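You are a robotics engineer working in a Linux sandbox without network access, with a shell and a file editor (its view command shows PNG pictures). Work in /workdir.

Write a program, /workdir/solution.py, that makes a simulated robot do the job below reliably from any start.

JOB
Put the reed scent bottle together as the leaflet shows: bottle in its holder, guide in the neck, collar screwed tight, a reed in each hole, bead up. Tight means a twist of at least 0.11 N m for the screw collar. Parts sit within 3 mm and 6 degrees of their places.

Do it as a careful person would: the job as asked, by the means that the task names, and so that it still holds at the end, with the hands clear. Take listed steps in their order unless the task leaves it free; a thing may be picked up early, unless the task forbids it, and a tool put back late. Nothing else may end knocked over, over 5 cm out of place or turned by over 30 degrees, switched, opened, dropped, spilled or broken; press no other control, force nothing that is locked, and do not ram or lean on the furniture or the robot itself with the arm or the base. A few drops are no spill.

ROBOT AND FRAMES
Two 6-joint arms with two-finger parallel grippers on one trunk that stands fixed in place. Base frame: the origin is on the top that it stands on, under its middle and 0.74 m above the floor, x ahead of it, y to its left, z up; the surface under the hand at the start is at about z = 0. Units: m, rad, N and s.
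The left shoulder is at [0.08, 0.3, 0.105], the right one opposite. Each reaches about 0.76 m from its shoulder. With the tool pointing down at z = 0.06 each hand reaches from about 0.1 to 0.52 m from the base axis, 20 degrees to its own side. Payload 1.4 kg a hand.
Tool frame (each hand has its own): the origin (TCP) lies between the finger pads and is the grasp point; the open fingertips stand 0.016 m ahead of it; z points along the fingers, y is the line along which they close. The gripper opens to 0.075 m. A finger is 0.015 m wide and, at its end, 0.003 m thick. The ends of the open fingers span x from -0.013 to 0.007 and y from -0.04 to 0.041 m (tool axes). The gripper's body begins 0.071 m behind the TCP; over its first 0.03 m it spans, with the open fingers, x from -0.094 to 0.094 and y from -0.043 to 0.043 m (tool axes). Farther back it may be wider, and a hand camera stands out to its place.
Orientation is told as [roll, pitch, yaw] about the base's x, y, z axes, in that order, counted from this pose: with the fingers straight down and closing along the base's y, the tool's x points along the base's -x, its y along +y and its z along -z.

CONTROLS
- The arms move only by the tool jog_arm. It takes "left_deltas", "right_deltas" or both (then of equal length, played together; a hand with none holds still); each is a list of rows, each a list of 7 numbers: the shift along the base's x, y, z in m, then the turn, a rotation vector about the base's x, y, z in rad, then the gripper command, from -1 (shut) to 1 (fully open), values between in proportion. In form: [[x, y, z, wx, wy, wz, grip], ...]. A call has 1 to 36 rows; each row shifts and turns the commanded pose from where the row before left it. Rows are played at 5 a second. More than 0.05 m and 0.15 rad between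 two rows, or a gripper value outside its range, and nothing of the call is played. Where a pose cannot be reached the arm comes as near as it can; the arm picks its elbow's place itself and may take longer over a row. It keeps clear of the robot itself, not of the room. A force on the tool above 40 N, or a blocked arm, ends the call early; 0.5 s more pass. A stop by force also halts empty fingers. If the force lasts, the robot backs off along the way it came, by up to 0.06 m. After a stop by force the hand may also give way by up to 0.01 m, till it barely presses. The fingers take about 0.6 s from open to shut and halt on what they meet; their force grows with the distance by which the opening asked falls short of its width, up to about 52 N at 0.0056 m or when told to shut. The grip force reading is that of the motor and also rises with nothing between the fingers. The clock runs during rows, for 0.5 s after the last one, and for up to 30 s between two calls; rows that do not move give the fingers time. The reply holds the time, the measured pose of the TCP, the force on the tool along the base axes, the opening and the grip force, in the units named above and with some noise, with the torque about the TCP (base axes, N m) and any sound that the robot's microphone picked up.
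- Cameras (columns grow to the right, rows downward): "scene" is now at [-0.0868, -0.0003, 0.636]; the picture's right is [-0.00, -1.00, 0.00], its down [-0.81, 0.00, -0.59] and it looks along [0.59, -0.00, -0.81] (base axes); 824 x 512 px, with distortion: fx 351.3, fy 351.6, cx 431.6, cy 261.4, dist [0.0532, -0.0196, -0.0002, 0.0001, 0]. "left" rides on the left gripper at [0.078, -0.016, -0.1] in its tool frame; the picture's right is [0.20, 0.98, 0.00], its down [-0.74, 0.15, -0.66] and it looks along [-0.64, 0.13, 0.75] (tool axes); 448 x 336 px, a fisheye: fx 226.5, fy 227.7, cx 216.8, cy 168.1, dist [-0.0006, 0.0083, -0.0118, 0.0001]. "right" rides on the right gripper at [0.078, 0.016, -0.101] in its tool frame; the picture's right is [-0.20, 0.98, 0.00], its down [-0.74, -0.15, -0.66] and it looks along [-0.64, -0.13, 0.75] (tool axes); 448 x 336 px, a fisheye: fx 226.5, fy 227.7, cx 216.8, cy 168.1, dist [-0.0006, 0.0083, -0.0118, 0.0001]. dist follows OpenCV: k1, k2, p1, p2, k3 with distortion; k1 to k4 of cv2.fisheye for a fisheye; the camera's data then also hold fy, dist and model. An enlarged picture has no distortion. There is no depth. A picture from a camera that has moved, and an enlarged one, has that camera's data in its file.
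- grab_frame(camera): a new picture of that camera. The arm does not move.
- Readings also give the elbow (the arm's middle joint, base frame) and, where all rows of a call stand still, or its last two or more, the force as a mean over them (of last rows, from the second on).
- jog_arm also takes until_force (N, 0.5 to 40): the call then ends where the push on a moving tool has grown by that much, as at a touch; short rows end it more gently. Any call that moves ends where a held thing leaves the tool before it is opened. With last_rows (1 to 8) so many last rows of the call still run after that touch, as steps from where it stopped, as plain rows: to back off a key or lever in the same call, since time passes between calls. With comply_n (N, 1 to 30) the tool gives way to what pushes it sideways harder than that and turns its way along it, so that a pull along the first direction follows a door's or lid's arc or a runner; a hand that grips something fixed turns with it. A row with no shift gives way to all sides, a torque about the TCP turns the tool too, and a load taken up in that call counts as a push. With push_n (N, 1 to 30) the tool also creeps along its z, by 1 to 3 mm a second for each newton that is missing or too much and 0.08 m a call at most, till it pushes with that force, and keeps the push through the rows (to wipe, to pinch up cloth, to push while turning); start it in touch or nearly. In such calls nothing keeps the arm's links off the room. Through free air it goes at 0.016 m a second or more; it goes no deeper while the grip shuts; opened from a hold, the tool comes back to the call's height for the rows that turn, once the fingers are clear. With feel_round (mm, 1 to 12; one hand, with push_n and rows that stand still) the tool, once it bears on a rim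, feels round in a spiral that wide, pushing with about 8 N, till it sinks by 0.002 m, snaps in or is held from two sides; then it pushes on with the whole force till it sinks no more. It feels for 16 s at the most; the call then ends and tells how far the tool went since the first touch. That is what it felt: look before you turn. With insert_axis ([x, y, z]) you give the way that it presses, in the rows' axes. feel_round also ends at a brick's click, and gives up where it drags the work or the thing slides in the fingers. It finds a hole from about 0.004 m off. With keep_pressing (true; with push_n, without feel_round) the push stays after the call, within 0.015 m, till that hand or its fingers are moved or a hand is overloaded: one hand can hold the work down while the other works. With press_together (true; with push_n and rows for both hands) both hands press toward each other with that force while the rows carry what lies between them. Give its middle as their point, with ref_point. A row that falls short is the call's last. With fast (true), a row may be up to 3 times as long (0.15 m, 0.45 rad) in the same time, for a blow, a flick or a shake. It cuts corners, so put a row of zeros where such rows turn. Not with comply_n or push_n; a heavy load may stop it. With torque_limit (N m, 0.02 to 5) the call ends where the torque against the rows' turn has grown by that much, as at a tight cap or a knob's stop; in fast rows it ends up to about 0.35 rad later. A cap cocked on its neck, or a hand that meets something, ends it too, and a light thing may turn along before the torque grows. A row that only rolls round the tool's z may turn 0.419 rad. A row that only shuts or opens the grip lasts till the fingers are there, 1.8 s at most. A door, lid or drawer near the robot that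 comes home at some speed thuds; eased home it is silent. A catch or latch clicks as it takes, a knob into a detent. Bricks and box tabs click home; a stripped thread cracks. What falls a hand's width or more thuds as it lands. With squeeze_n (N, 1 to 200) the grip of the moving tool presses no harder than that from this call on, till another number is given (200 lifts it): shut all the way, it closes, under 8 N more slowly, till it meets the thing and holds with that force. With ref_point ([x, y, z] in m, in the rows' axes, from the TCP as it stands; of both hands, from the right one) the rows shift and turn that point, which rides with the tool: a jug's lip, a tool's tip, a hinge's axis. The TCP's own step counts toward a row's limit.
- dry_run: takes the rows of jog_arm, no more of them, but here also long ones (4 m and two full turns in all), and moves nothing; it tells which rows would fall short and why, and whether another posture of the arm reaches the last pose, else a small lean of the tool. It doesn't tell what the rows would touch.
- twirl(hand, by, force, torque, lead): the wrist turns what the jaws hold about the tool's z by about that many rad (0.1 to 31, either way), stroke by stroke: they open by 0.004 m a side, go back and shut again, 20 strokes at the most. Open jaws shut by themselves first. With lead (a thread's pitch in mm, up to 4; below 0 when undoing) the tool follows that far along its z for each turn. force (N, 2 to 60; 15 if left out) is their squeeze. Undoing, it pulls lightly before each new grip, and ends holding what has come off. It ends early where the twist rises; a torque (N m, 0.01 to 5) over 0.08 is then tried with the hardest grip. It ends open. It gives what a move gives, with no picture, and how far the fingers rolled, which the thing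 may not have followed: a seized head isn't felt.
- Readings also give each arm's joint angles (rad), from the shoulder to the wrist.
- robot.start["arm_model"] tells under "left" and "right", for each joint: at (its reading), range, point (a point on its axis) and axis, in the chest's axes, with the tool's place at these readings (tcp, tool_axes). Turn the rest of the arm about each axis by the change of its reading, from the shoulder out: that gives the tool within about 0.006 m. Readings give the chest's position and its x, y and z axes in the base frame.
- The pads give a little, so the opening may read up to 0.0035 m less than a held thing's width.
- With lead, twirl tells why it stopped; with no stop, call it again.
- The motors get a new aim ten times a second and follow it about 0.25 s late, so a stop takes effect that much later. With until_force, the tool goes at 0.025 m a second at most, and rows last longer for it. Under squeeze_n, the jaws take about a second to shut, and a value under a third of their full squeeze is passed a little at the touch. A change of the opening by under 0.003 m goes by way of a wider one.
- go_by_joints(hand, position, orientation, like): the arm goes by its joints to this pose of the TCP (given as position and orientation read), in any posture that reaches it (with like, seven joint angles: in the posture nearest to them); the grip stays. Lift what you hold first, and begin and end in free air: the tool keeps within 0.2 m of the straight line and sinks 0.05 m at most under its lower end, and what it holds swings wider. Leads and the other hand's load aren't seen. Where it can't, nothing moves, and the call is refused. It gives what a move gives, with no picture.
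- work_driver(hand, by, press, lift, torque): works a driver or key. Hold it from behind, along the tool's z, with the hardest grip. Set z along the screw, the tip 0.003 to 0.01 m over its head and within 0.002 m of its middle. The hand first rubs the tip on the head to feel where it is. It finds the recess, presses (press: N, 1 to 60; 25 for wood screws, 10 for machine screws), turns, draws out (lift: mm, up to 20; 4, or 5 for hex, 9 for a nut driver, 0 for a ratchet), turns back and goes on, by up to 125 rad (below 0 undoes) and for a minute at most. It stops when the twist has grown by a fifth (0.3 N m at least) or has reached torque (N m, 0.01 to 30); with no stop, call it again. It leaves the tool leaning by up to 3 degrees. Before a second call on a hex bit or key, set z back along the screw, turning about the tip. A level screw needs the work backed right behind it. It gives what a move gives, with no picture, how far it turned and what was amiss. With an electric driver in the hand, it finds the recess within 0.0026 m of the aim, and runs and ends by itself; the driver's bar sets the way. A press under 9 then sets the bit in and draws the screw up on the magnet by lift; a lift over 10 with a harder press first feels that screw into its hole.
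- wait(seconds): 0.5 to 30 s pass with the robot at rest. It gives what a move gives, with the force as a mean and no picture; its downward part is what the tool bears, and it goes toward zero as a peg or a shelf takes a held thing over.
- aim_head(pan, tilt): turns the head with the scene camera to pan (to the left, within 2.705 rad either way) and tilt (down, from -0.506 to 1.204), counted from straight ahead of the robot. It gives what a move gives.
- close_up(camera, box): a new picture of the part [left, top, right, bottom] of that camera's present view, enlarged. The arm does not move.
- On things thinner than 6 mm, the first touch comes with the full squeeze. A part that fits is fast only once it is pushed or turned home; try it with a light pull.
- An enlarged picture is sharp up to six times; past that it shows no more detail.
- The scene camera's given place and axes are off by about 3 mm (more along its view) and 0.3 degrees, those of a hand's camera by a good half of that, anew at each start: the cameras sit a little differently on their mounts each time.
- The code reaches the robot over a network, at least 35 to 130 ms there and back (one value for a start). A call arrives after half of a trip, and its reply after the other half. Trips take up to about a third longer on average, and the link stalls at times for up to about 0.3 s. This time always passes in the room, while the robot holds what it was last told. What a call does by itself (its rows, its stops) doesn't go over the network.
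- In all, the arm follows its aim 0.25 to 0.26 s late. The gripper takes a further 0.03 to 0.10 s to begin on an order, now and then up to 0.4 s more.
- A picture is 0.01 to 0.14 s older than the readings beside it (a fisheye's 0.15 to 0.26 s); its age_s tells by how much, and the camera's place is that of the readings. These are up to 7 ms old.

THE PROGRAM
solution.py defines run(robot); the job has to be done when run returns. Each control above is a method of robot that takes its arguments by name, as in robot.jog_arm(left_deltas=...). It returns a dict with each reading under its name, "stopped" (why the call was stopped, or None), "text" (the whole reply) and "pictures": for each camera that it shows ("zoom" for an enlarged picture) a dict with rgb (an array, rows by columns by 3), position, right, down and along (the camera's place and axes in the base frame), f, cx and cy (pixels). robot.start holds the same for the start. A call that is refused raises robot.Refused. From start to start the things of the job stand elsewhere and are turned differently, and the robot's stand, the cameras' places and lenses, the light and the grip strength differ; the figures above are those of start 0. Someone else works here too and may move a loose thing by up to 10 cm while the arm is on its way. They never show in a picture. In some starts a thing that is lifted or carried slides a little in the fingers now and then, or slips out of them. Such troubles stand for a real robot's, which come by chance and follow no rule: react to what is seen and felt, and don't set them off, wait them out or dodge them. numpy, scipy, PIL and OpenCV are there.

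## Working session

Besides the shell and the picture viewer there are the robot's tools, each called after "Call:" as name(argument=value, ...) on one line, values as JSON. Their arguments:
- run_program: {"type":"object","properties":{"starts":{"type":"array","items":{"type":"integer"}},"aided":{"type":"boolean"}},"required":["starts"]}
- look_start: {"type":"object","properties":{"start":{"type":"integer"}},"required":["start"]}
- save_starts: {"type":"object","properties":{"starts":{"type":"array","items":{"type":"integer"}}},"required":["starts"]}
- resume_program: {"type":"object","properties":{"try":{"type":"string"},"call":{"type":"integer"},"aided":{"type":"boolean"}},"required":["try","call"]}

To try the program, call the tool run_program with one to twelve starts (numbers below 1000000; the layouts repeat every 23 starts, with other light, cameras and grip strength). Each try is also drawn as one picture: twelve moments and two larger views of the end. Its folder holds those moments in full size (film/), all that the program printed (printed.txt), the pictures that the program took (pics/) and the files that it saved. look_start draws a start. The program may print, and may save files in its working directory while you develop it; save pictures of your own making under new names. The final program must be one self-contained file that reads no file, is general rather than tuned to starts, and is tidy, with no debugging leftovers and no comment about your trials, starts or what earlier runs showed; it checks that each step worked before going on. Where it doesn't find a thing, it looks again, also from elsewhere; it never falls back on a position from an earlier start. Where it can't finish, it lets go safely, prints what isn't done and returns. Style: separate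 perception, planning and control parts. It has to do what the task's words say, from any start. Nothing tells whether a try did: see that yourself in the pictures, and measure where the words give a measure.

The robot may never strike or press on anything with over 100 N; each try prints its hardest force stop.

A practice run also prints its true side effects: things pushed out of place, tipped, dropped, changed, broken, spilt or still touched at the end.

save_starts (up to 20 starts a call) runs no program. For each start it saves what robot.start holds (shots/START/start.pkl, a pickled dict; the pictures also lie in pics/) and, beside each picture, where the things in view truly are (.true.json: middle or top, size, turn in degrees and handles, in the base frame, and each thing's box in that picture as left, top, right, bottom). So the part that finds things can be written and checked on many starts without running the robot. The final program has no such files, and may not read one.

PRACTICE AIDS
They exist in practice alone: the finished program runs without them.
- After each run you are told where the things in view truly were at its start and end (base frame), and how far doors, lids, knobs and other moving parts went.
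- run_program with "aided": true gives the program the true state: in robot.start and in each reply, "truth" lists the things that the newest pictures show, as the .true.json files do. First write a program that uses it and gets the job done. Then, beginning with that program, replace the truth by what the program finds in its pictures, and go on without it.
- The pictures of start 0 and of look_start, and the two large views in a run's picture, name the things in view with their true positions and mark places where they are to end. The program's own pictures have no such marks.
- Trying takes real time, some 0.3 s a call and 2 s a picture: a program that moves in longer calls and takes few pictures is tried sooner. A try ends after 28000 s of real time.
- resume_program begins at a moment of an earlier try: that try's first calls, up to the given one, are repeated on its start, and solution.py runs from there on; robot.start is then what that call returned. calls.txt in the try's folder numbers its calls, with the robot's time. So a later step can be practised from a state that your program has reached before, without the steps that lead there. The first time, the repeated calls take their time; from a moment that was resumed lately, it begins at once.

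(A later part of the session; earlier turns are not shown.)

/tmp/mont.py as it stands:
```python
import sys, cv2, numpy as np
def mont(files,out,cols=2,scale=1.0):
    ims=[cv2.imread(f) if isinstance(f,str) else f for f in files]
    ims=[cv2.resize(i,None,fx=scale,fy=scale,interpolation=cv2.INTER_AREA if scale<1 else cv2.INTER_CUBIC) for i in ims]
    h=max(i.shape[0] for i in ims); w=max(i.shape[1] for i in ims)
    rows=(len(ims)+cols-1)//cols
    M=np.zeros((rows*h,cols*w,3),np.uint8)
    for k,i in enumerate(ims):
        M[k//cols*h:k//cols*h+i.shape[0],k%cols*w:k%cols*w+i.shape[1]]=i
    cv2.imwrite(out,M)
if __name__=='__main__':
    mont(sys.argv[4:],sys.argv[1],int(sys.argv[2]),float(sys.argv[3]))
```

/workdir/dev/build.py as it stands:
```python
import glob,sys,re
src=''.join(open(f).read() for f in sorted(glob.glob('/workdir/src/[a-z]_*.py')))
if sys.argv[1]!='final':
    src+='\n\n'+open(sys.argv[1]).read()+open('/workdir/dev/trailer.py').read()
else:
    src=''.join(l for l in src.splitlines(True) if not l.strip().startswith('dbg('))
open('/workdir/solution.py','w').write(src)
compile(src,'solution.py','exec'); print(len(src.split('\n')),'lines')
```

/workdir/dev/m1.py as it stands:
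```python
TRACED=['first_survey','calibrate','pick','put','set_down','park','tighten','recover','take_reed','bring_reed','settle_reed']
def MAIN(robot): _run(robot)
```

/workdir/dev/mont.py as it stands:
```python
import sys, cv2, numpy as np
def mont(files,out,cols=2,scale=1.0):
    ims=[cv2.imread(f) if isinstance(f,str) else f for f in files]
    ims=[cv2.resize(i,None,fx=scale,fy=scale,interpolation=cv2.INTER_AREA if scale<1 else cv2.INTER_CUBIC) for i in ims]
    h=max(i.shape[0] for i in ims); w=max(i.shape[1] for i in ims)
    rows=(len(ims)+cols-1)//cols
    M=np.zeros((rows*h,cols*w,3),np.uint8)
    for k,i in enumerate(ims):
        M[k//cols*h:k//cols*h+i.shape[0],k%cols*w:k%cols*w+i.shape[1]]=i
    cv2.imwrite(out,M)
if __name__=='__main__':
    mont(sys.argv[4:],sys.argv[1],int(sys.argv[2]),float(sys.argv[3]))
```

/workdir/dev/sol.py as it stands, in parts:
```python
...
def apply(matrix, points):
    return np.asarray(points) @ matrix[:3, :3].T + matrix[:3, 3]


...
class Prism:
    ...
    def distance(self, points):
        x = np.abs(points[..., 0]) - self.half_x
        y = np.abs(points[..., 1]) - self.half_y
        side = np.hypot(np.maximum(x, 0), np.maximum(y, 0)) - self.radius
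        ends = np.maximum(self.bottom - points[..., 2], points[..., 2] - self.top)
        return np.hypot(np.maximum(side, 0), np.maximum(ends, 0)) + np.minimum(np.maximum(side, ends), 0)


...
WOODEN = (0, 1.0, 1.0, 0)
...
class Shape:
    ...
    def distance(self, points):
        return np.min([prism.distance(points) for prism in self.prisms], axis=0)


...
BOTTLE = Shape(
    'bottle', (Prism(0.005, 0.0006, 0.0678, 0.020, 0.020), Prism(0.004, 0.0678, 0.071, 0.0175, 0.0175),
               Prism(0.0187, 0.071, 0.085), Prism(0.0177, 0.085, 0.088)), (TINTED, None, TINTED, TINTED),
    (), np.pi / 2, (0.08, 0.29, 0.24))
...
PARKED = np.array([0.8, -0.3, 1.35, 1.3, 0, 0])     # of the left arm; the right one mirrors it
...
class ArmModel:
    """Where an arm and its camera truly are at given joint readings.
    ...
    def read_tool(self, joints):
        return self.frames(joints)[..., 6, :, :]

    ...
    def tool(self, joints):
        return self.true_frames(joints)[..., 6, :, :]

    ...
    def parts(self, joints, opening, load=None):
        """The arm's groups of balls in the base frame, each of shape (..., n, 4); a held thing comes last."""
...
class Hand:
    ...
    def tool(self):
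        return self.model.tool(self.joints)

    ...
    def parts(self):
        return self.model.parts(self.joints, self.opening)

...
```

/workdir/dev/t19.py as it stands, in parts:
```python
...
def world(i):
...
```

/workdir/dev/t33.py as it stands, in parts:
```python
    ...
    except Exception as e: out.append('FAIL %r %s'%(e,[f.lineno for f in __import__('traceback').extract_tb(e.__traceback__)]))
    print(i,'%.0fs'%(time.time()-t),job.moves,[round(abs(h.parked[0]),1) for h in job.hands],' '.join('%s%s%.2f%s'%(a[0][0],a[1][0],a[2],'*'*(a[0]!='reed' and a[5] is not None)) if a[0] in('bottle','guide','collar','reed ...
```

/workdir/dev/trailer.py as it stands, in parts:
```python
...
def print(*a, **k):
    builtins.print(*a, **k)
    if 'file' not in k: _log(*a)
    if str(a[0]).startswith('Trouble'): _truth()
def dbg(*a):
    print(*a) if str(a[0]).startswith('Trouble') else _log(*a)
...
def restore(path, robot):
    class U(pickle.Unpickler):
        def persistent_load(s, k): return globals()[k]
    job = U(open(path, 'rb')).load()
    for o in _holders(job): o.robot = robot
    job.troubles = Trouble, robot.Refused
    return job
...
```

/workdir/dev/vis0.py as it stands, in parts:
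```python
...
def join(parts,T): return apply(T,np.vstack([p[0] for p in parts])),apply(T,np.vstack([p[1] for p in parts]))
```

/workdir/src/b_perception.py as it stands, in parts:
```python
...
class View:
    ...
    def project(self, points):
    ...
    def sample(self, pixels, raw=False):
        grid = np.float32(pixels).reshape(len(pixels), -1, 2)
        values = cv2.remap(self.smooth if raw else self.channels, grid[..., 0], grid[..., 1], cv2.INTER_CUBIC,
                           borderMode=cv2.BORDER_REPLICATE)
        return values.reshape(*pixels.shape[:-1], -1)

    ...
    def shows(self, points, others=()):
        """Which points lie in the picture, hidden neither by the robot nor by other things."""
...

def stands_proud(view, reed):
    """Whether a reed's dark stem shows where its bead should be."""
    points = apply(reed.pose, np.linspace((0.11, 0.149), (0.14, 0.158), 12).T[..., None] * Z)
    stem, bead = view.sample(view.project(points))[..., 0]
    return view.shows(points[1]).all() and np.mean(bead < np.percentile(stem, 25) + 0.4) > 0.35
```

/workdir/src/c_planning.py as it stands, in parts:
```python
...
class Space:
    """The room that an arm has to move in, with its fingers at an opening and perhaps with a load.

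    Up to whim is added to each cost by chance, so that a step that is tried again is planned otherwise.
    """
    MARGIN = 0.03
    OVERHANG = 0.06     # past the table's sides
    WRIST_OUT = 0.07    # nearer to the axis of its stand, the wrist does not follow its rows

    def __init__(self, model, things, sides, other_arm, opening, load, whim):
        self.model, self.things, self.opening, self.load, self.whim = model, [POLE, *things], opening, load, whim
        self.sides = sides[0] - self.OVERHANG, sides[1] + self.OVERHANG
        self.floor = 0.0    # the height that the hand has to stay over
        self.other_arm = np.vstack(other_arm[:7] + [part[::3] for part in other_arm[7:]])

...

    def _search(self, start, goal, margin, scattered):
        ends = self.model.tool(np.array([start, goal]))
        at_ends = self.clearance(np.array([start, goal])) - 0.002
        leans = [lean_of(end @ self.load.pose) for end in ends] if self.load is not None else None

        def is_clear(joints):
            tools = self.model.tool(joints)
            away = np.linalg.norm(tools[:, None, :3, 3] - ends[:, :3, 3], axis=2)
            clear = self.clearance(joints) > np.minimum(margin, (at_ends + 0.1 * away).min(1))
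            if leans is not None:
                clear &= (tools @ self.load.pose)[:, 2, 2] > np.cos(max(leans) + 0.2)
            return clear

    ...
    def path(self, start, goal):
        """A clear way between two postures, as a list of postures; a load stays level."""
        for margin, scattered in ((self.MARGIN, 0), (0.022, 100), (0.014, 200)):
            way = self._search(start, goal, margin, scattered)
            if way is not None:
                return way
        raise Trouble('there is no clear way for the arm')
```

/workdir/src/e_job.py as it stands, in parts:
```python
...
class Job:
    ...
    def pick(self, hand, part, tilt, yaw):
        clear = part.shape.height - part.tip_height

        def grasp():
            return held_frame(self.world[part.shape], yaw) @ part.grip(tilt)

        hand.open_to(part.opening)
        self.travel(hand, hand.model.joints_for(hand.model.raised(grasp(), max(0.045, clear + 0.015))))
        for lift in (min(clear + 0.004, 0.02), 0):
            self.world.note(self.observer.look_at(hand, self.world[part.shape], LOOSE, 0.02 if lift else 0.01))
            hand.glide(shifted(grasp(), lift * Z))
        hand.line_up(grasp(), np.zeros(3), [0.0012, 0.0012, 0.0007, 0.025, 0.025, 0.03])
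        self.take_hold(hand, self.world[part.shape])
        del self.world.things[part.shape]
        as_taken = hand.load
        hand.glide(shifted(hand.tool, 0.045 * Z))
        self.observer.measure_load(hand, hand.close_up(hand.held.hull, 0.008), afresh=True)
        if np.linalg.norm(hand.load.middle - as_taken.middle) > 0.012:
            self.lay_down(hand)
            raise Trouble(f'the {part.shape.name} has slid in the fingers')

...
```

```bash
cd /workdir; python3 - <<'E'
p='src/b_perception.py'; s=open(p).read()
old=s[s.index("def stands_proud("):]
new='''def stands_proud(view, reed):
    """Whether a reed's stem, dark and without a shaded bead's warm colour, shows where its bead should be."""
    points = apply(reed.pose, np.linspace((0.11, 0.149), (0.14, 0.158), 12).T[..., None] * Z)
    stem, bead = view.sample(view.project(points))
    excess = bead - stem[np.argsort(stem[:, 0])[:3]].mean(0)
    return view.shows(points[1]).all() and np.mean((excess[:, 0] < 0.4) & (excess @ WOODEN < 0.3)) > 0.35


'''
s=s.replace(old,new); open(p,'w').write(s)
E
sed -n 1,75p runs/026_start99/log.txt | cut -c1-170; sed -n 1,14p runs/026_start99/moves.txt | cut -c1-230; ls runs/026_start99/pics | head -50
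```

```text
[6 13s] park left
[7 20s] park right
[8 23s] first_survey
[11 23s]   fit 001_holder_fit_any_yaw q 0.99 n 125 [  0.1  -0.   -0.4  -0.4   2.  132. ] sd [0.2 0.1 0.3 1.6 1.4 1.5]
[11 23s]   fit 002_holder_fit_any_yaw q 1.00 n 126 [ 0.1 -0.1 -0.4 -0.2  2.   1. ] sd [0.2 0.1 0.3 1.6 1.4 1.5]
[11 23s] find holder  [ 349.9 -178.6   15.6] q 1.00
[12 23s]   fit 003_holder_level_head q 1.00 n 126 [ 0.9 -0.4 -1.3 -2.6  0.1 -0.9] sd [0.3 0.1 0.4 1.9 1.6 1.3]
[14 23s]   fit 004_rack_fit_any_yaw q 0.89 n 85 [  -0.1    0.    -0.    -1.7   -0.2 -133.8] sd [0.2 0.2 0.3 1.4 1.5 1. ]
[14 23s]   fit 005_rack_fit_any_yaw q 0.90 n 86 [-0.1  0.  -0.  -1.7 -0.1 -3. ] sd [0.2 0.2 0.3 1.4 1.5 1. ]
[14 23s] find rack  [ 399.4 -390.1   22. ] q 0.90
[15 23s]   fit 006_bottle_fit_any_yaw q 0.93 n 106 [ -0.5   0.8  -0.1  -0.5   0.8 130. ] sd [0.1 0.1 0.3 1.4 1.5 4.3]
[15 23s]   fit 007_bottle_fit_any_yaw q 0.91 n 105 [-0.5  0.8 -0.1 -0.1  1.   0.6] sd [0.1 0.1 0.3 1.4 1.5 4.3]
[15 23s] find bottle  [ 162.1 -236.8   43.7] q 0.93
[16 23s]   fit 008_guide_fit_any_yaw q 0.97 n 223 [ 0.1  0.1 -0.1 -0.3  0.7 97.6] sd [0.2 0.  0.3 1.8 1.9 3.9]
[16 23s]   fit 009_guide_fit_any_yaw q 0.97 n 223 [  0.1   0.1  -0.1  -0.3   0.7 -41.8] sd [0.2 0.  0.3 1.8 1.9 3.9]
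[16 23s] find guide  [248.6 -46.5  10.9] q 0.97
[17 23s]   fit 010_collar_fit_any_yaw q 0.96 n 162 [ 0.2 -0.2  0.  -0.4 -0.2 44.5] sd [ 0.2  0.1  0.3  1.8  1.7 86.2]
[17 23s] find collar  [288.2 139.    9.4] q 0.96
[19 23s] reeds 5 5
[21 23s]   fit 011_bottle_fit_any_yaw q 0.92 n 105 [ -0.5   0.8  -0.1  -0.5   1.  127. ] sd [0.1 0.1 0.3 1.4 1.5 4.2]
[21 23s]   fit 012_bottle_fit_any_yaw q 0.91 n 105 [-0.5  0.8 -0.1 -0.   1.1 -2. ] sd [0.1 0.1 0.3 1.4 1.5 4.3]
[21 23s] find bottle  [ 162.1 -236.8   43.7] q 0.92
[21 23s] bottle left 0.6 5.064871248047598 4.715318499980893 None
[21 23s] calibrate left
[24 50s]   fit 013_holder_register q 1.00 n 121 [ -4.7  -4.5   3.3 -25.   18.5 -38.6] sd [0.1 0.2 0.2 2.  2.2 1.6]
[26 54s]   fit 014_holder_register q 1.00 n 104 [-2.9 -1.1 -0.3 -3.1 18.1 -8.8] sd [0.1 0.1 0.2 3.1 1.6 2.1]
[26 54s] pick left bottle  
[29 58s]   fit 015_bottle_register q 0.12 n 8 [ -29.8   14.2  -10.6   39.4   20.9 -185. ] sd [ 0.3  0.7  0.4 10.4  9.5  8.9]
[29 58s] Trouble: the left camera does not show the bottle where it was.
[29 58s]    truth bottle [0.133, -0.247, 0.05] 99.0 26; guide [0.249, -0.048, 0.011] 60.0 0; reed [0.358, -0.336, 0.089] -55.0 1; reed [0.377, -0.364, 0.089] -55.0 1; ree
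[29 58s] CHECKPOINT rec1
[29 58s] recover
[30 62s] park left
[31 69s] park right
[32 69s]   fit 016_holder_holder_is_near q 1.00 n 126 [ 0.1  0.  -0.  -3.9  1.3 -0. ] sd [0.3 0.1 0.4 2.  1.6 1.3]
[33 69s]   fit 017_bottle_height_in_place q 0.05 n 4 [ -0.2  -0.   -5.4 -12.5  -1.8   5.1] sd [ 0.5  0.3  0.7 11.5 18.8 24.3]
[34 69s]   fit 018_guide_fit_any_yaw q 0.02 n 4 [-0.1 -0.2  0.1 -0.4  0.6 25.3] sd [ 0.5  0.2  0.6 11.7 18.9 16.5]
[34 69s]   fit 019_guide_fit_any_yaw q 0.03 n 7 [  0.    0.1  -0.9 -14.7   0.    7.9] sd [ 0.5  0.3  0.6 14.  19.  21.7]
[35 69s]   fit 020_collar_height_in_place q 0.01 n 2 [0.2 0.1 3.2 0.5 5.1 0. ] sd [ 0.5  0.3  0.7 17.2 18.6 30. ]
[37 69s]   fit 021_rack_fit_any_yaw q 0.22 n 16 [  3.7   3.2   0.    0.    0.  -70.8] sd [0.3 0.2 0.3 1.7 1.9 2.3]
[37 69s]   fit 022_rack_fit_any_yaw q 0.90 n 86 [-0.1 -0.  -0.  -1.7 -0.1 -2.8] sd [0.2 0.2 0.3 1.4 1.5 1. ]
[37 69s] find rack  [ 399.4 -390.1   22. ] q 0.90
[38 69s]   fit 023_bottle_fit_any_yaw q 0.85 n 100 [-0.9  0.9 -0.1 -0.8  1.7 79. ] sd [0.1 0.1 0.3 1.4 1.4 4.9]
[38 69s]   fit 024_bottle_fit_any_yaw q 0.84 n 99 [ -0.9   1.   -0.   -0.4   1.9 -50.6] sd [0.1 0.1 0.3 1.4 1.5 5. ]
[38 69s] find bottle  [ 156.8 -244.5   43.7] q 0.85
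[39 69s]   fit 025_guide_fit_any_yaw q 0.97 n 222 [ 0.1  0.1 -0.1 -0.3  0.7 99. ] sd [0.2 0.  0.3 1.8 1.9 3.9]
[39 69s]   fit 026_guide_fit_any_yaw q 0.97 n 223 [  0.1   0.1  -0.1  -0.3   0.7 -40.3] sd [0.2 0.  0.3 1.8 1.9 3.9]
[39 69s] find guide  [248.6 -46.5  10.9] q 0.97
[40 69s]   fit 027_collar_fit_any_yaw q 0.98 n 164 [ 0.2 -0.2  0.  -0.4 -0.1 53.8] sd [ 0.2  0.1  0.3  1.8  1.7 81.1]
[40 69s] find collar  [288.2 138.9   9.4] q 0.98
[42 69s] reeds 5 5
[44 69s]   fit 028_bottle_fit_any_yaw q 0.85 n 100 [ -1.    0.7  -0.   -0.7   1.9 103.8] sd [0.1 0.1 0.3 1.4 1.4 5. ]
[44 69s]   fit 029_bottle_fit_any_yaw q 0.86 n 101 [ -0.9   0.7  -0.   -0.4   2.  -26.3] sd [0.1 0.1 0.3 1.4 1.5 5.1]
[44 69s] find bottle  [ 156.8 -244.5   43.7] q 0.86
[44 69s] bottle left 0.8 4.863152829239082 4.715284840552346 None
[44 69s] calibrate left
[44 69s] pick left bottle  
[47 92s]   fit 030_bottle_register q 0.74 n 78 [ 0.2 -2.7  2.9 -8.4 -0.9 -8.2] sd [0.1 0.2 0.1 6.6 2.9 5.3]
[49 94s]   fit 031_bottle_register q 0.77 n 92 [ -0.6   0.1  -0.8  11.8   1.4 -21.5] sd [0.1 0.1 0.1 5.8 2.5 5.5]
[51 98s]   line_up 1 calls [ 0.5  0.  -1.6  2.3 -5.7  0.4] -> [ 0.8 -1.   0.5 -0.5  0.2  4. ]
[52 100s]   grip width 49.7 force 43.4
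[54 102s]   fit 032_bottle_fitted q 0.57 n 48 [ 0.4 -0.6  0.  -2.8  2.7  2.5] sd [0.1 0.1 0.1 5.2 2.5 4.8]
[54 102s]   fit 033_bottle_fitted q 0.60 n 49 [ 0.1  1.3  1.6 -4.1 -4.  -2.7] sd [ 0.1  0.2  0.1 11.3  3.2  5. ]
[54 102s]   fit 034_bottle_fitted q 0.34 n 30 [ 0.3 -0.2 -0.  -0.2  2.9  2.4] sd [ 0.1  0.3  0.1 10.8  4.   5.3]
[54 102s]   fit 035_bottle_fitted q 0.42 n 39 [ 0.2  0.1 -0.9  4.3  0.7  0.1] sd [0.1 0.3 0.1 9.2 3.5 5.5]
[54 102s]   fit 036_bottle_fitted q 0.34 n 33 [ 0.2  0.1  0.3 -2.2  2.1  2.1] sd [0.1 0.3 0.1 8.7 3.4 5.2]
[54 102s]   fit 037_bottle_fitted q 0.32 n 31 [ 0.1  0.2  1.7 -0.1  1.1 -0.1] sd [0.1 0.3 0.1 7.1 3.  5.5]
[54 102s]   fit 038_bottle_fitted q 0.25 n 22 [ 0.1  0.6 -0.6 20.3  4.9  1.4] sd [0.1 0.3 0.1 7.5 3.1 5.1]
[54 102s]   fit 039_bottle_fitted q 0.29 n 25 [ 0.   0.7  0.4  8.1 -1.5 -2.3] sd [ 0.1  0.3  0.1 10.1  3.7  5.2]
[54 102s]   fit 040_bottle_fitted q 0.24 n 22 [0.1 0.7 0.5 0.4 0.5 0.3] sd [0.1 0.3 0.1 8.3 3.3 5. ]
[54 102s]   fit 041_bottle_fitted q 0.23 n 23 [ 0.2  0.7  0.3 17.4  2.7  0.1] sd [0.1 0.3 0.1 8.1 3.5 4.8]
[54 102s] put left bottle 
[56 109s]   fit 042_holder_register q 0.88 n 49 [  3.1  -0.1   0.1 -12.   -2.1  -3.9] sd [0.1 0.2 0.1 3.1 3.3 2.4]
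[56 109s]   fit 043_bottle_fitted q 0.45 n 37 [ 0.5 -0.6 -0.3 -0.3 -3.4 -0.3] sd [0.1 0.2 0.1 5.4 2.5 5.1]
[56 109s]   fit 044_bottle_fitted q 0.66 n 53 [ 0.5 -1.   2.   1.7 -1.8  0.5] sd [ 0.1  0.3  0.1 12.1  2.5  5.2]
1 left 0 16 want [   0.  -733.7   31.4  -85.1   15.9  -14.8] miss [ 3.4 -1.3 -8.7  7.3 -7.4 -4.3] bias [0. 0. 0. 0. 0. 0.] fr [ 6. 17. 16. 22. 21. 12.] F [-0.1, -0.4, -1.5]
3 right 0 21 want [    0.   -324.6  -441.6   -13.2    -0.7 -1016.7] miss [-3.3 -2.8 -2.6 -4.2  8.7 -0.3] bias [0. 0. 0. 0. 0. 0.] fr [ 6. 17. 16. 22. 21. 12.] F [1.2, 0.5, -0.7]
7 left 0 8 want [614.5  -1.3  -8.7   7.3  -8.3  -5.3] miss [ 0.5  2.1  0.2 -1.9  5.9  3.9] bias [ 0.1  0.5  0.2 -0.4  1.9  0.8] fr [ 6.1 16.7 15.9 21.7 20.2 11.4] F [-0.5, -0.9, 0.2]
8 right 0 4 want [225.5  -2.8  -2.6  -4.2   8.3  -1.8] miss [ 0.   6.4 -2.5  2.6 -1.4  3.5] bias [ 0.   1.8 -0.5  0.7 -0.3  0.8] fr [ 6.  16.2 16.4 21.5 20.8 11.4] F [-0.7, -1.7, 0.2]
23 left 0 24 want [-1590.1   857.   -184.   -480.7   -14.3   -25.6] miss [ -4.3  16.5 -20.2   3.5   7.   -0. ] bias [-0.8  8.4 -9.8  0.3  4.2  1. ] fr [ 6.7 17.4 16.6 21.2 19.5 11.3] F [-1.8, 3.4, -1.7]
25 left 0 11 want [-180.1  250.8 -440.1  405.2  500.6  875.9] miss [-2.4  6.7  2.7  3.6 -8.5  0.3] bias [-1.2 10.4 -9.3  1.   1.1  1. ] fr [ 7.1 18.2 16.2 21.7 18.8 11.3] F [-0.4, 4.0, -1.8]
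28 left 0 10 want [-229.2  -57.1  174.1 -319.7 -425.5 -713.7] miss [ -6.5 -16.5   2.3  19.5 -15.1   2.1] bias [-3.1  2.5 -8.8 10.7 -6.   1.4] fr [ 7.8 18.9 16.6 21.  19.5 11. ] F [2.5, -3.8, 1.4]
30 left 1 11 want [   0.1   79.  -304.2  225.2   -0.1   -0.1] miss [ -0.    9.    4.6 -10.3   1.6   0.3] bias [-3.1  2.5 -8.8 10.7 -6.   1.4] fr [ 7.8 18.9 16.6 21.  19.5 11. ] F [-0.4, 7.3, -3.2]
31 left 0 28 want [ 1985.5 -1112.5   745.    183.7   -69.9  -130. ] miss [  9.6   2.2   6.8 -11.5   7.7  -3.3] bias [ 0.7  2.9 -6.8  5.8 -2.8  0.8] fr [ 8.6 18.6 17.3 20.2 18.8 11.5] F [-0.5, -1.8, -2.7]
46 left 0 29 want [-1970.7   836.4   -14.1  -839.9   -60.6   -43.8] miss [-2.1 10.2 -0.5 -8.5  8.2  0.1] bias [ 0.2  7.1 -6.7  2.7  0.2  0.9] fr [ 8.9 19.3 17.3 21.  18.  11.4] F [-0.9, 0.7, 0.6]
48 left 0 6 want [  -1.1   38.3  119.8 -162.3    1.4   -6. ] miss [ 0.1  3.2  1.7 -4.3  1.  -0.2] bias [ 0.3  7.7 -6.4  1.8  0.3  1. ] fr [ 8.9 19.8 17.6 21.6 18.1 11.3] F [0.8, 1.6, 0.9]
50 left 0 4 want [  2.9  28.   43.3 -63.3 -15.9 -17.5] miss [-0.9  2.8  1.2 -2.6  5.1 -3.4] bias [ 0.1  8.3 -6.1  1.3  1.4  0.3] fr [ 8.7 20.2 17.7 22.  17.4 11.9] F [-1.1, 2.4, -1.2]
51 left 0 2 want [  0.    0.    8.2 -11.    0.   -8.4] miss [ 1.6  0.7 -0.3 -5.3 -3.  -2.4] bias [ 0.1  8.3 -6.2  0.2  1.4 -0.2] fr [ 8.7 20.2 17.7 22.8 17.4 12.2] F [-0.1, 1.0, -0.3]
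53 left 0 6 want [   0.2  -36.6 -124.7  161.2   -0.1   -0.1] miss [  1.4 -33.3 -12.8 -14.2  -1.5   1.5] bias [  0.1  -1.7 -11.9  -6.3   1.4  -0.2] fr [ 8.7 21.  18.5 22.  17.4 12.2] F [0.7, 0.1, -3.2]
000_left.json
000_left.png
000_right.json
000_right.png
000_scene.json
000_scene.png
008_scene.json
008_scene.png
012_scene.json
012_scene.png
013_scene.json
013_scene.png
014_zoom.json
014_zoom.png
015_zoom.json
015_zoom.png
016_scene.json
016_scene.png
017_zoom.json
017_zoom.png
018_zoom.json
018_zoom.png
019_zoom.json
019_zoom.png
021_zoom.json
021_zoom.png
022_scene.json
022_scene.png
023_zoom.json
023_zoom.png
024_scene.json
024_scene.png
025_zoom.json
025_zoom.png
029_zoom.json
029_zoom.png
031_zoom.json
031_zoom.png
035_zoom.json
035_zoom.png
040_zoom.json
040_zoom.png
041_zoom.json
041_zoom.png
042_zoom.json
042_zoom.png
043_zoom.json
043_zoom.png
044_scene.json
044_scene.png
```

View /workdir/runs/026_start99/film.png

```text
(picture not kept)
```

```bash
cd /workdir/runs/026_start99; ls dbg | head -20; python3 /workdir/dev/mont.py /tmp/m.png 2 1 dbg/015_bottle_register_0.jpg dbg/030_bottle_register_0.jpg; sed -n 20,33p calls.txt; cd /workdir/dev; cat > t43.py <<'E'
from t33 import *
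import sys
job=restore('/workdir/runs/026_start99/state_rec1.pkl')
L=job.hands[0]; print(L.joints, L.tool, L.opening)
b=job.world[BOTTLE]; print(b.middle, b.yaw)
P=L.parts()
for k,p in enumerate(P): print(k,(b.distance(p[:,:3])-p[:,3]).min())
want=np.array([-229.2,-57.1,174.1,-319.7,-425.5,-713.7])/1000; miss=np.array([-6.5,-16.5,2.3,19.5,-15.1,2.1])/1000
goal=L.joints+miss; start=goal-want
job.hands[0].joints=start
way=job.planner.way(L,goal); print(np.array(way))
w=np.array([start,*way])
for a,c in zip(w,w[1:]):
    for q in np.linspace(a,c,12):
        P=L.model.parts(q,.075); print(L.model.tool(q)[:3,3]*1000, np.round([1000*(b.distance(p[:,:3])-p[:,3]).min() for p in P[-5:]]))
E
python3 t43.py
```

```text
001_holder_fit_any_yaw.pkl
001_holder_fit_any_yaw_0.jpg
002_holder_fit_any_yaw.pkl
002_holder_fit_any_yaw_0.jpg
003_holder_level_head.pkl
003_holder_level_head_0.jpg
004_rack_fit_any_yaw.pkl
004_rack_fit_any_yaw_0.jpg
005_rack_fit_any_yaw.pkl
005_rack_fit_any_yaw_0.jpg
006_bottle_fit_any_yaw.pkl
006_bottle_fit_any_yaw_0.jpg
007_bottle_fit_any_yaw.pkl
007_bottle_fit_any_yaw_0.jpg
008_guide_fit_any_yaw.pkl
008_guide_fit_any_yaw_0.jpg
009_guide_fit_any_yaw.pkl
009_guide_fit_any_yaw_0.jpg
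010_collar_fit_any_yaw.pkl
010_collar_fit_any_yaw_0.jpg
20 39.3 s grab_frame
21 40.5 s close_up
22 42.9 s jog_arm
23 49.5 s jog_arm
24 49.6 s close_up
25 53.6 s jog_arm
26 53.7 s close_up
27 54.9 s jog_arm
28 58.3 s jog_arm
29 58.4 s close_up
30 62.1 s jog_arm
31 69.2 s jog_arm
32 69.3 s close_up
33 69.8 s close_up
[-1.39  0.74  0.91  0.88  0.07  0.13] [[-0.29  0.93  0.21  0.17]
 [ 0.77  0.36 -0.53 -0.24]
 [-0.57  0.01 -0.82  0.11]
 [ 0.    0.    0.    1.  ]] 0.0748
[ 0.16 -0.24  0.04] 1.9232785944578046
0 0.45612905543623666
1 0.3602891331709914
2 0.32939388855780466
3 0.22091751639418525
4 0.15120941051453218
5 0.10803943931782395
6 0.08480450818594158
7 0.08746211226580222
8 0.027301201579913583
9 0.04237174033042728
10 0.018007756010643118
11 0.03615335689900432
[[-1.39  0.73  0.92  0.9   0.06  0.13]]
[ 308.12 -151.29  133.51] [ 91. 173. 173. 125. 120.]
[ 295.4  -160.39  131.24] [ 92. 161. 161. 108. 106.]
[ 282.54 -169.18  129.19] [ 95. 148. 149.  92.  91.]
[ 269.54 -177.64  127.34] [ 97. 135. 137.  77.  77.]
[ 256.42 -185.8   125.69] [ 98. 121. 126.  62.  64.]
[ 243.18 -193.66  124.24] [ 98. 108. 114.  46.  52.]
[ 229.82 -201.22  122.97] [ 97.  94. 103.  31.  44.]
[ 216.34 -208.48  121.89] [96. 81. 90. 20. 40.]
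[ 202.73 -215.46  120.98] [96. 68. 78. 17. 39.]
[ 188.99 -222.16  120.25] [96. 53. 66. 16. 39.]
[ 175.11 -228.57  119.71] [96. 38. 54. 17. 40.]
[ 161.09 -234.71  119.34] [96. 25. 45. 26. 45.]
```

View /tmp/m.png

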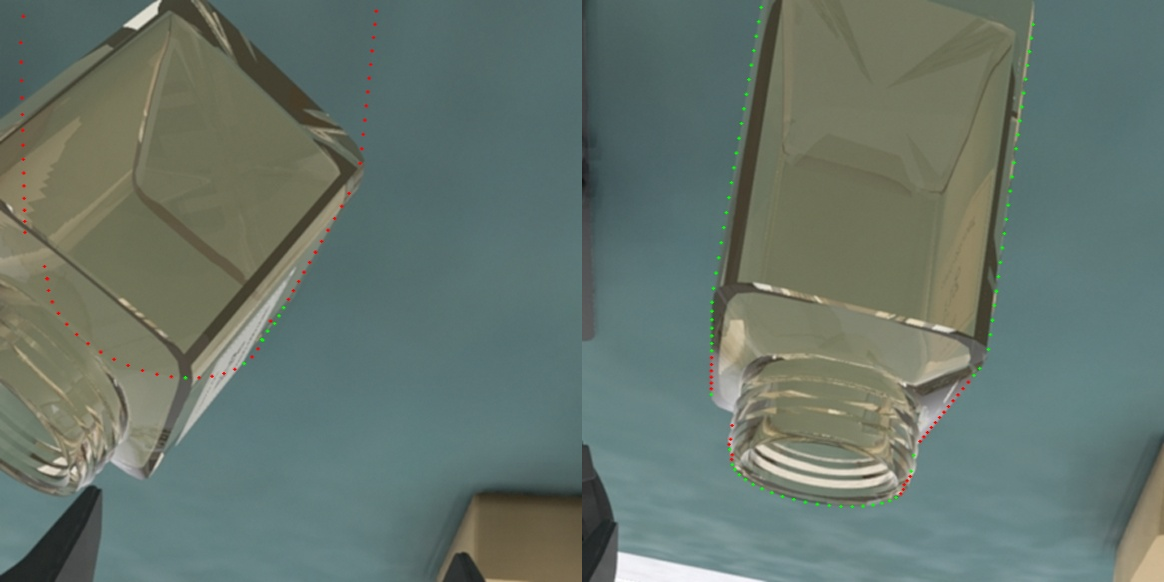

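```bash
cd /workdir/dev; cat > t44.py <<'E'
from lib import *
import re
M=ArmModel(1)
def vec(s): return np.array([float(x) for x in re.findall(r'-?\d+\.?\d*',s)])/1000
rows=[]
for d in sorted(glob.glob('/workdir/runs/02[346]_start*')):
    try: lines=open(d+'/moves.txt').read().split('\n')
    except FileNotFoundError: continue
    ev=[]
    for l in open(d+'/log.txt'):
        m=re.match(r'\[(\d+) \d+s\] +(grip width (\S+)|put|set_down|park|pick|calibrate|take_reed|bring_reed|tighten|settle)( \w+)?( \w+)?',l)
        if m: ev.append((int(m.group(1)),m.group(0).split('] ')[1].strip()))
    pos={}; lastb={}
    for l in lines:
        m=re.match(r'(\d+) (\w+) (\d) (\d+) want (\[.*?\]) miss (\[.*?\]) bias (\[.*?\]) fr (\[.*?\])',l)
        if not m: continue
        c,side,touch,n=int(m.group(1)),m.group(2),int(m.group(3)),int(m.group(4)); want,miss,bias,fr=map(vec,m.groups()[4:])
        goal=np.r_[0,PARKED[1:]] if side not in pos else pos[side]+want
        if np.abs(goal[1:4]-PARKED[1:4]).max()<.08: goal[1:]=PARKED[1:]
        pos[side]=goal-miss
        T,A=M.read_tool(goal),M.read_tool(goal-miss)
        ctx=[e for e in ev if e[0]<c]; ctx=ctx[-1] if ctx else (0,'')
        rows.append(dict(d=d[-11:],c=c,side=side,touch=touch,n=n,want=want,miss=miss,bias=lastb.get(side,0*bias),goal=goal,dz=A[2,3]-T[2,3],r=np.hypot(*(T[:2,3]-M.base[:2])),ctx=ctx[1],first=not any(r['d']==d[-11:] and r['c']>ctx[0] and r['side']==side for r in rows[-12:])))
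        lastb[side]=bias
pickle.dump(rows,open('/tmp/rows.pkl','wb'))
import collections
G=collections.defaultdict(list)
for r in rows:
    if r['first'] and not r['touch']:
        k=r['ctx'].split(); k=' '.join([k[0]]+k[2:]) if k and k[0]!='grip' else 'grip %.0f'%(round(float(k[2])/5)*5) if k else ''
        G[k].append(r)
for k,v in G.items():
    dz=np.array([r['dz'] for r in v])*1000
    print('%-22s n %3d  dz pct'%(k,len(v)),np.percentile(dz,[0,5,25,50,75,100]).round(0))
E
python3 t44.py
```

```text
                       n  64  dz pct [-5. -4. -3. -2. -2.  1.]
calibrate              n 193  dz pct [-24.  -2.  -1.   0.   2.   7.]
pick bottle            n  48  dz pct [-9. -6. -1.  1.  3.  8.]
grip 50                n  76  dz pct [-24. -11.  -7.  -4.  -1.  16.]
put bottle             n  41  dz pct [-4. -3. -2. -0.  1.  9.]
set_down bottle        n   9  dz pct [-15. -14.  -2.  -1.   2.   5.]
park                   n 304  dz pct [-61.  -8.  -0.   2.   4.  12.]
pick guide             n  33  dz pct [-4. -3. -1.  0.  3.  6.]
grip 30                n  32  dz pct [-10.  -8.  -7.  -4.  -2.   6.]
put guide              n  32  dz pct [-2. -2. -1.  0.  2.  4.]
pick collar            n  33  dz pct [-2. -1.  0.  1.  4.  9.]
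put collar             n  32  dz pct [-4. -3. -1.  0.  1.  4.]
bring_reed             n 150  dz pct [-9. -7. -2. -1.  1. 11.]
settle                 n   3  dz pct [1. 1. 1. 1. 2. 2.]
set_down reed          n   9  dz pct [-5. -4. -1.  2.  4. 11.]
```

```bash
cd /workdir; python3 - <<'E'
p='src/c_planning.py'; s=open(p).read()
s=s.replace("    def _search(self, start, goal, margin, scattered):\n",'    def _search(self, start, goal, margin, slope, scattered):\n        """A way that keeps a margin; from an end that has less, the clearance has to grow at a slope."""\n')
s=s.replace("(at_ends + 0.1 * away)","(at_ends + slope * away)")
s=s.replace("""        for margin, scattered in ((self.MARGIN, 0), (0.022, 100), (0.014, 200)):
            way = self._search(start, goal, margin, scattered)
""","""        for demands in ((0.032, 0.35, 0), (0.028, 0.15, 0), (0.022, 0.1, 100), (0.014, 0.1, 200)):
            way = self._search(start, goal, *demands)
            dbg('  way', demands, way and len(way)) if way is None or demands[0] < .03 else None
""")
s=s.replace("    MARGIN = 0.03\n","")
open(p,'w').write(s)
p='src/e_job.py'; s=open(p).read()
s=s.replace("max(0.045, clear + 0.015)","clear + 0.034")
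open(p,'w').write(s)
E
grep -n MARGIN src/*.py; sed -i "s/else a\[0\]\[16:20\] if/else '!%.0f'%(a[1][0]*1000) if a[0]=='  way' and a[2] is None else '' if a[0]=='  way' else a[0][16:20] if/; s/\[round(abs(h.parked\[0\]),1) for h in job.hands\],//" dev/t33.py; cd dev; timeout 580 ./par.sh t33.py $(seq 0 22) | tr -s ' ' | cut -c1-260
```

```text
0 24s 243 bl0.15 gl0.30 cl0.30 rr0.90 -0.2 0.5 rr0.90 -0.1 0.5 rr0.90 -0.1 0.5 rr0.90 -0.1 0.5 rr0.90 -0.1 0.5
1 23s 232 br0.15 gr0.15 cr0.30 rr0.75 -0.0 0.9 rr0.90 0.01 0.9 rr0.75 0.05 0.9 rr0.75 0.07 0.9 rr0.75 0.09 0.9 !32 
2 21s 235 br0.00 gr0.15 cr0.30 rr0.75 -0.0 0.4 rr0.75 -0.0 0.4 rr0.75 0.01 0.4 rr0.75 0.06 0.4 rr0.75 0.07 0.4
3 27s 240 br0.00 gr0.15 cr0.15 rr0.75 0.01 0.6 rr0.75 0.03 0.6 rl0.90 0.00 1.9 rl1.05 0.06 1.6 rl1.05 0.10 1.6
4 23s 232 br0.00 gr0.15 cr0.15 rr0.90 0.09 1.0 rr0.90 0.09 1.0 rr0.90 0.14 1.0 rr0.90 0.14 1.0 !32 !28 rr0.90 0.17 1.0
5 25s 243 br0.30 gr0.15 cr0.15 rr0.90 -0.2 0.6 rr0.90 -0.1 0.6 rr0.90 -0.1 0.6 rr0.90 -0.1 0.6 rr0.90 -0.1 0.6 !32 
6 23s 247 bl0.30 gr0.30 cr0.30 rr0.90 -0.2 0.5 rr0.90 -0.1 0.5 rr0.90 -0.1 0.5 rr0.90 -0.1 0.5 rr0.90 -0.1 0.5 !32 
7 17s 241 bl0.60 gr0.15 cr0.30 rr0.90 -0.1 1.0 rr0.90 -0.0 1.0 rr0.90 -0.0 1.0 rr0.90 -0.0 1.0 rr0.90 0.00 1.0
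8 24s 240 br0.00 gr0.30 cr0.45 rr0.90 -0.2 0.7 rr0.90 -0.2 0.7 rr0.90 -0.1 0.7 rr0.90 -0.1 0.7 rr0.90 -0.1 0.7
9 16s 238 bl0.00 gl0.15 cl0.15 rr0.90 !32 !28 -0.2 0.2 rr0.90 -0.2 0.2 rr0.90 -0.2 0.2 rr0.90 -0.2 0.2 rr0.90 -0.1 0.2
10 24s 236 br0.30 gr0.15 cr0.15 rr0.75 -0.0 1.0 rr0.75 -0.0 1.0 rr0.75 0.02 1.0 rr0.90 0.06 1.0 rr0.90 0.07 1.0
11 22s 239 br0.00 gr0.15 cr0.15 rr0.90 -0.0 1.6 rr0.90 -0.0 1.6 rr0.90 0.00 1.6 rr0.90 0.03 1.6 rr0.90 0.05 1.6
12 28s 244 br0.00 gr0.15 cr0.15 rr0.90 -0.1 0.6 rr0.90 -0.1 0.6 rr0.90 -0.1 0.6 rr0.90 -0.1 0.6 rr0.90 -0.1 0.6 !32 
13 40s 243 bl0.15 gr0.30 !32 cr0.30 rr0.90 -0.0 0.4 rr0.90 -0.0 0.4 rr0.90 -0.0 0.4 rr0.90 0.04 0.4 rr0.90 0.04 0.4
14 28s 240 br0.00 gr0.15 cr0.15 rr0.90 -0.2 0.3 rr0.90 -0.1 0.3 rr0.90 -0.1 0.3 rr0.90 -0.1 0.3 rr0.90 -0.1 0.3
15 28s 244 br0.15 gr0.30 cr0.15 rr0.90 -0.1 1.0 rr0.90 -0.0 1.0 rr0.90 -0.0 1.0 rr0.90 -0.0 1.0 !32 !28 rr0.90 0.00 1.0
16 20s 242 bl0.00 gl0.15 cl0.15 rr0.90 -0.3 0.4 rr0.90 -0.3 0.4 rr0.90 -0.2 0.4 rr0.90 -0.2 0.4 rr0.90 -0.2 0.4
17 21s 241 br0.15 gr0.30 cl0.45 rr0.90 -0.2 0.5 rr0.90 -0.2 0.5 rr0.90 -0.1 0.5 rr0.90 -0.1 0.5 rr0.90 -0.1 0.5
18 24s 238 bl0.00 gl0.15 cl0.30 rr0.90 !32 !28 -0.3 0.4 !32 rr0.90 -0.2 0.4 rr0.90 -0.2 0.4 rr0.90 -0.2 0.4 rr0.90 -0.2 0.4
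19 20s 258 br0.15 gr0.30 cr0.15 rr1.50 0.13 0.2 rr1.50 0.14 0.2 rr1.50 0.18 0.2 rr1.50 0.20 0.2 rr1.50 0.23 0.2
20 33s 241 br0.15 gr0.15 cr0.15 rr0.90 -0.2 0.3 rr0.90 -0.1 0.3 rr0.90 -0.1 0.3 rr1.05 -0.1 0.3 rr0.90 -0.1 0.3
21 33s 243 br0.15 gr0.15 cr0.30 rr0.90 0.02 0.3 rr0.90 0.02 0.3 rr0.90 0.08 0.3 rr0.90 0.08 0.3 rr0.90 0.12 0.3
22 22s 243 bl0.00 gl0.15 cl0.30 rr0.90 -0.3 0.4 !32 !28 rr0.90 -0.3 0.4 rr0.90 -0.2 0.4 rr0.90 -0.2 0.4 rr0.90 -0.2 0.4
```

```bash
cd /workdir; python3 dev/build.py dev/m1.py
```

```text
2648 lines
```

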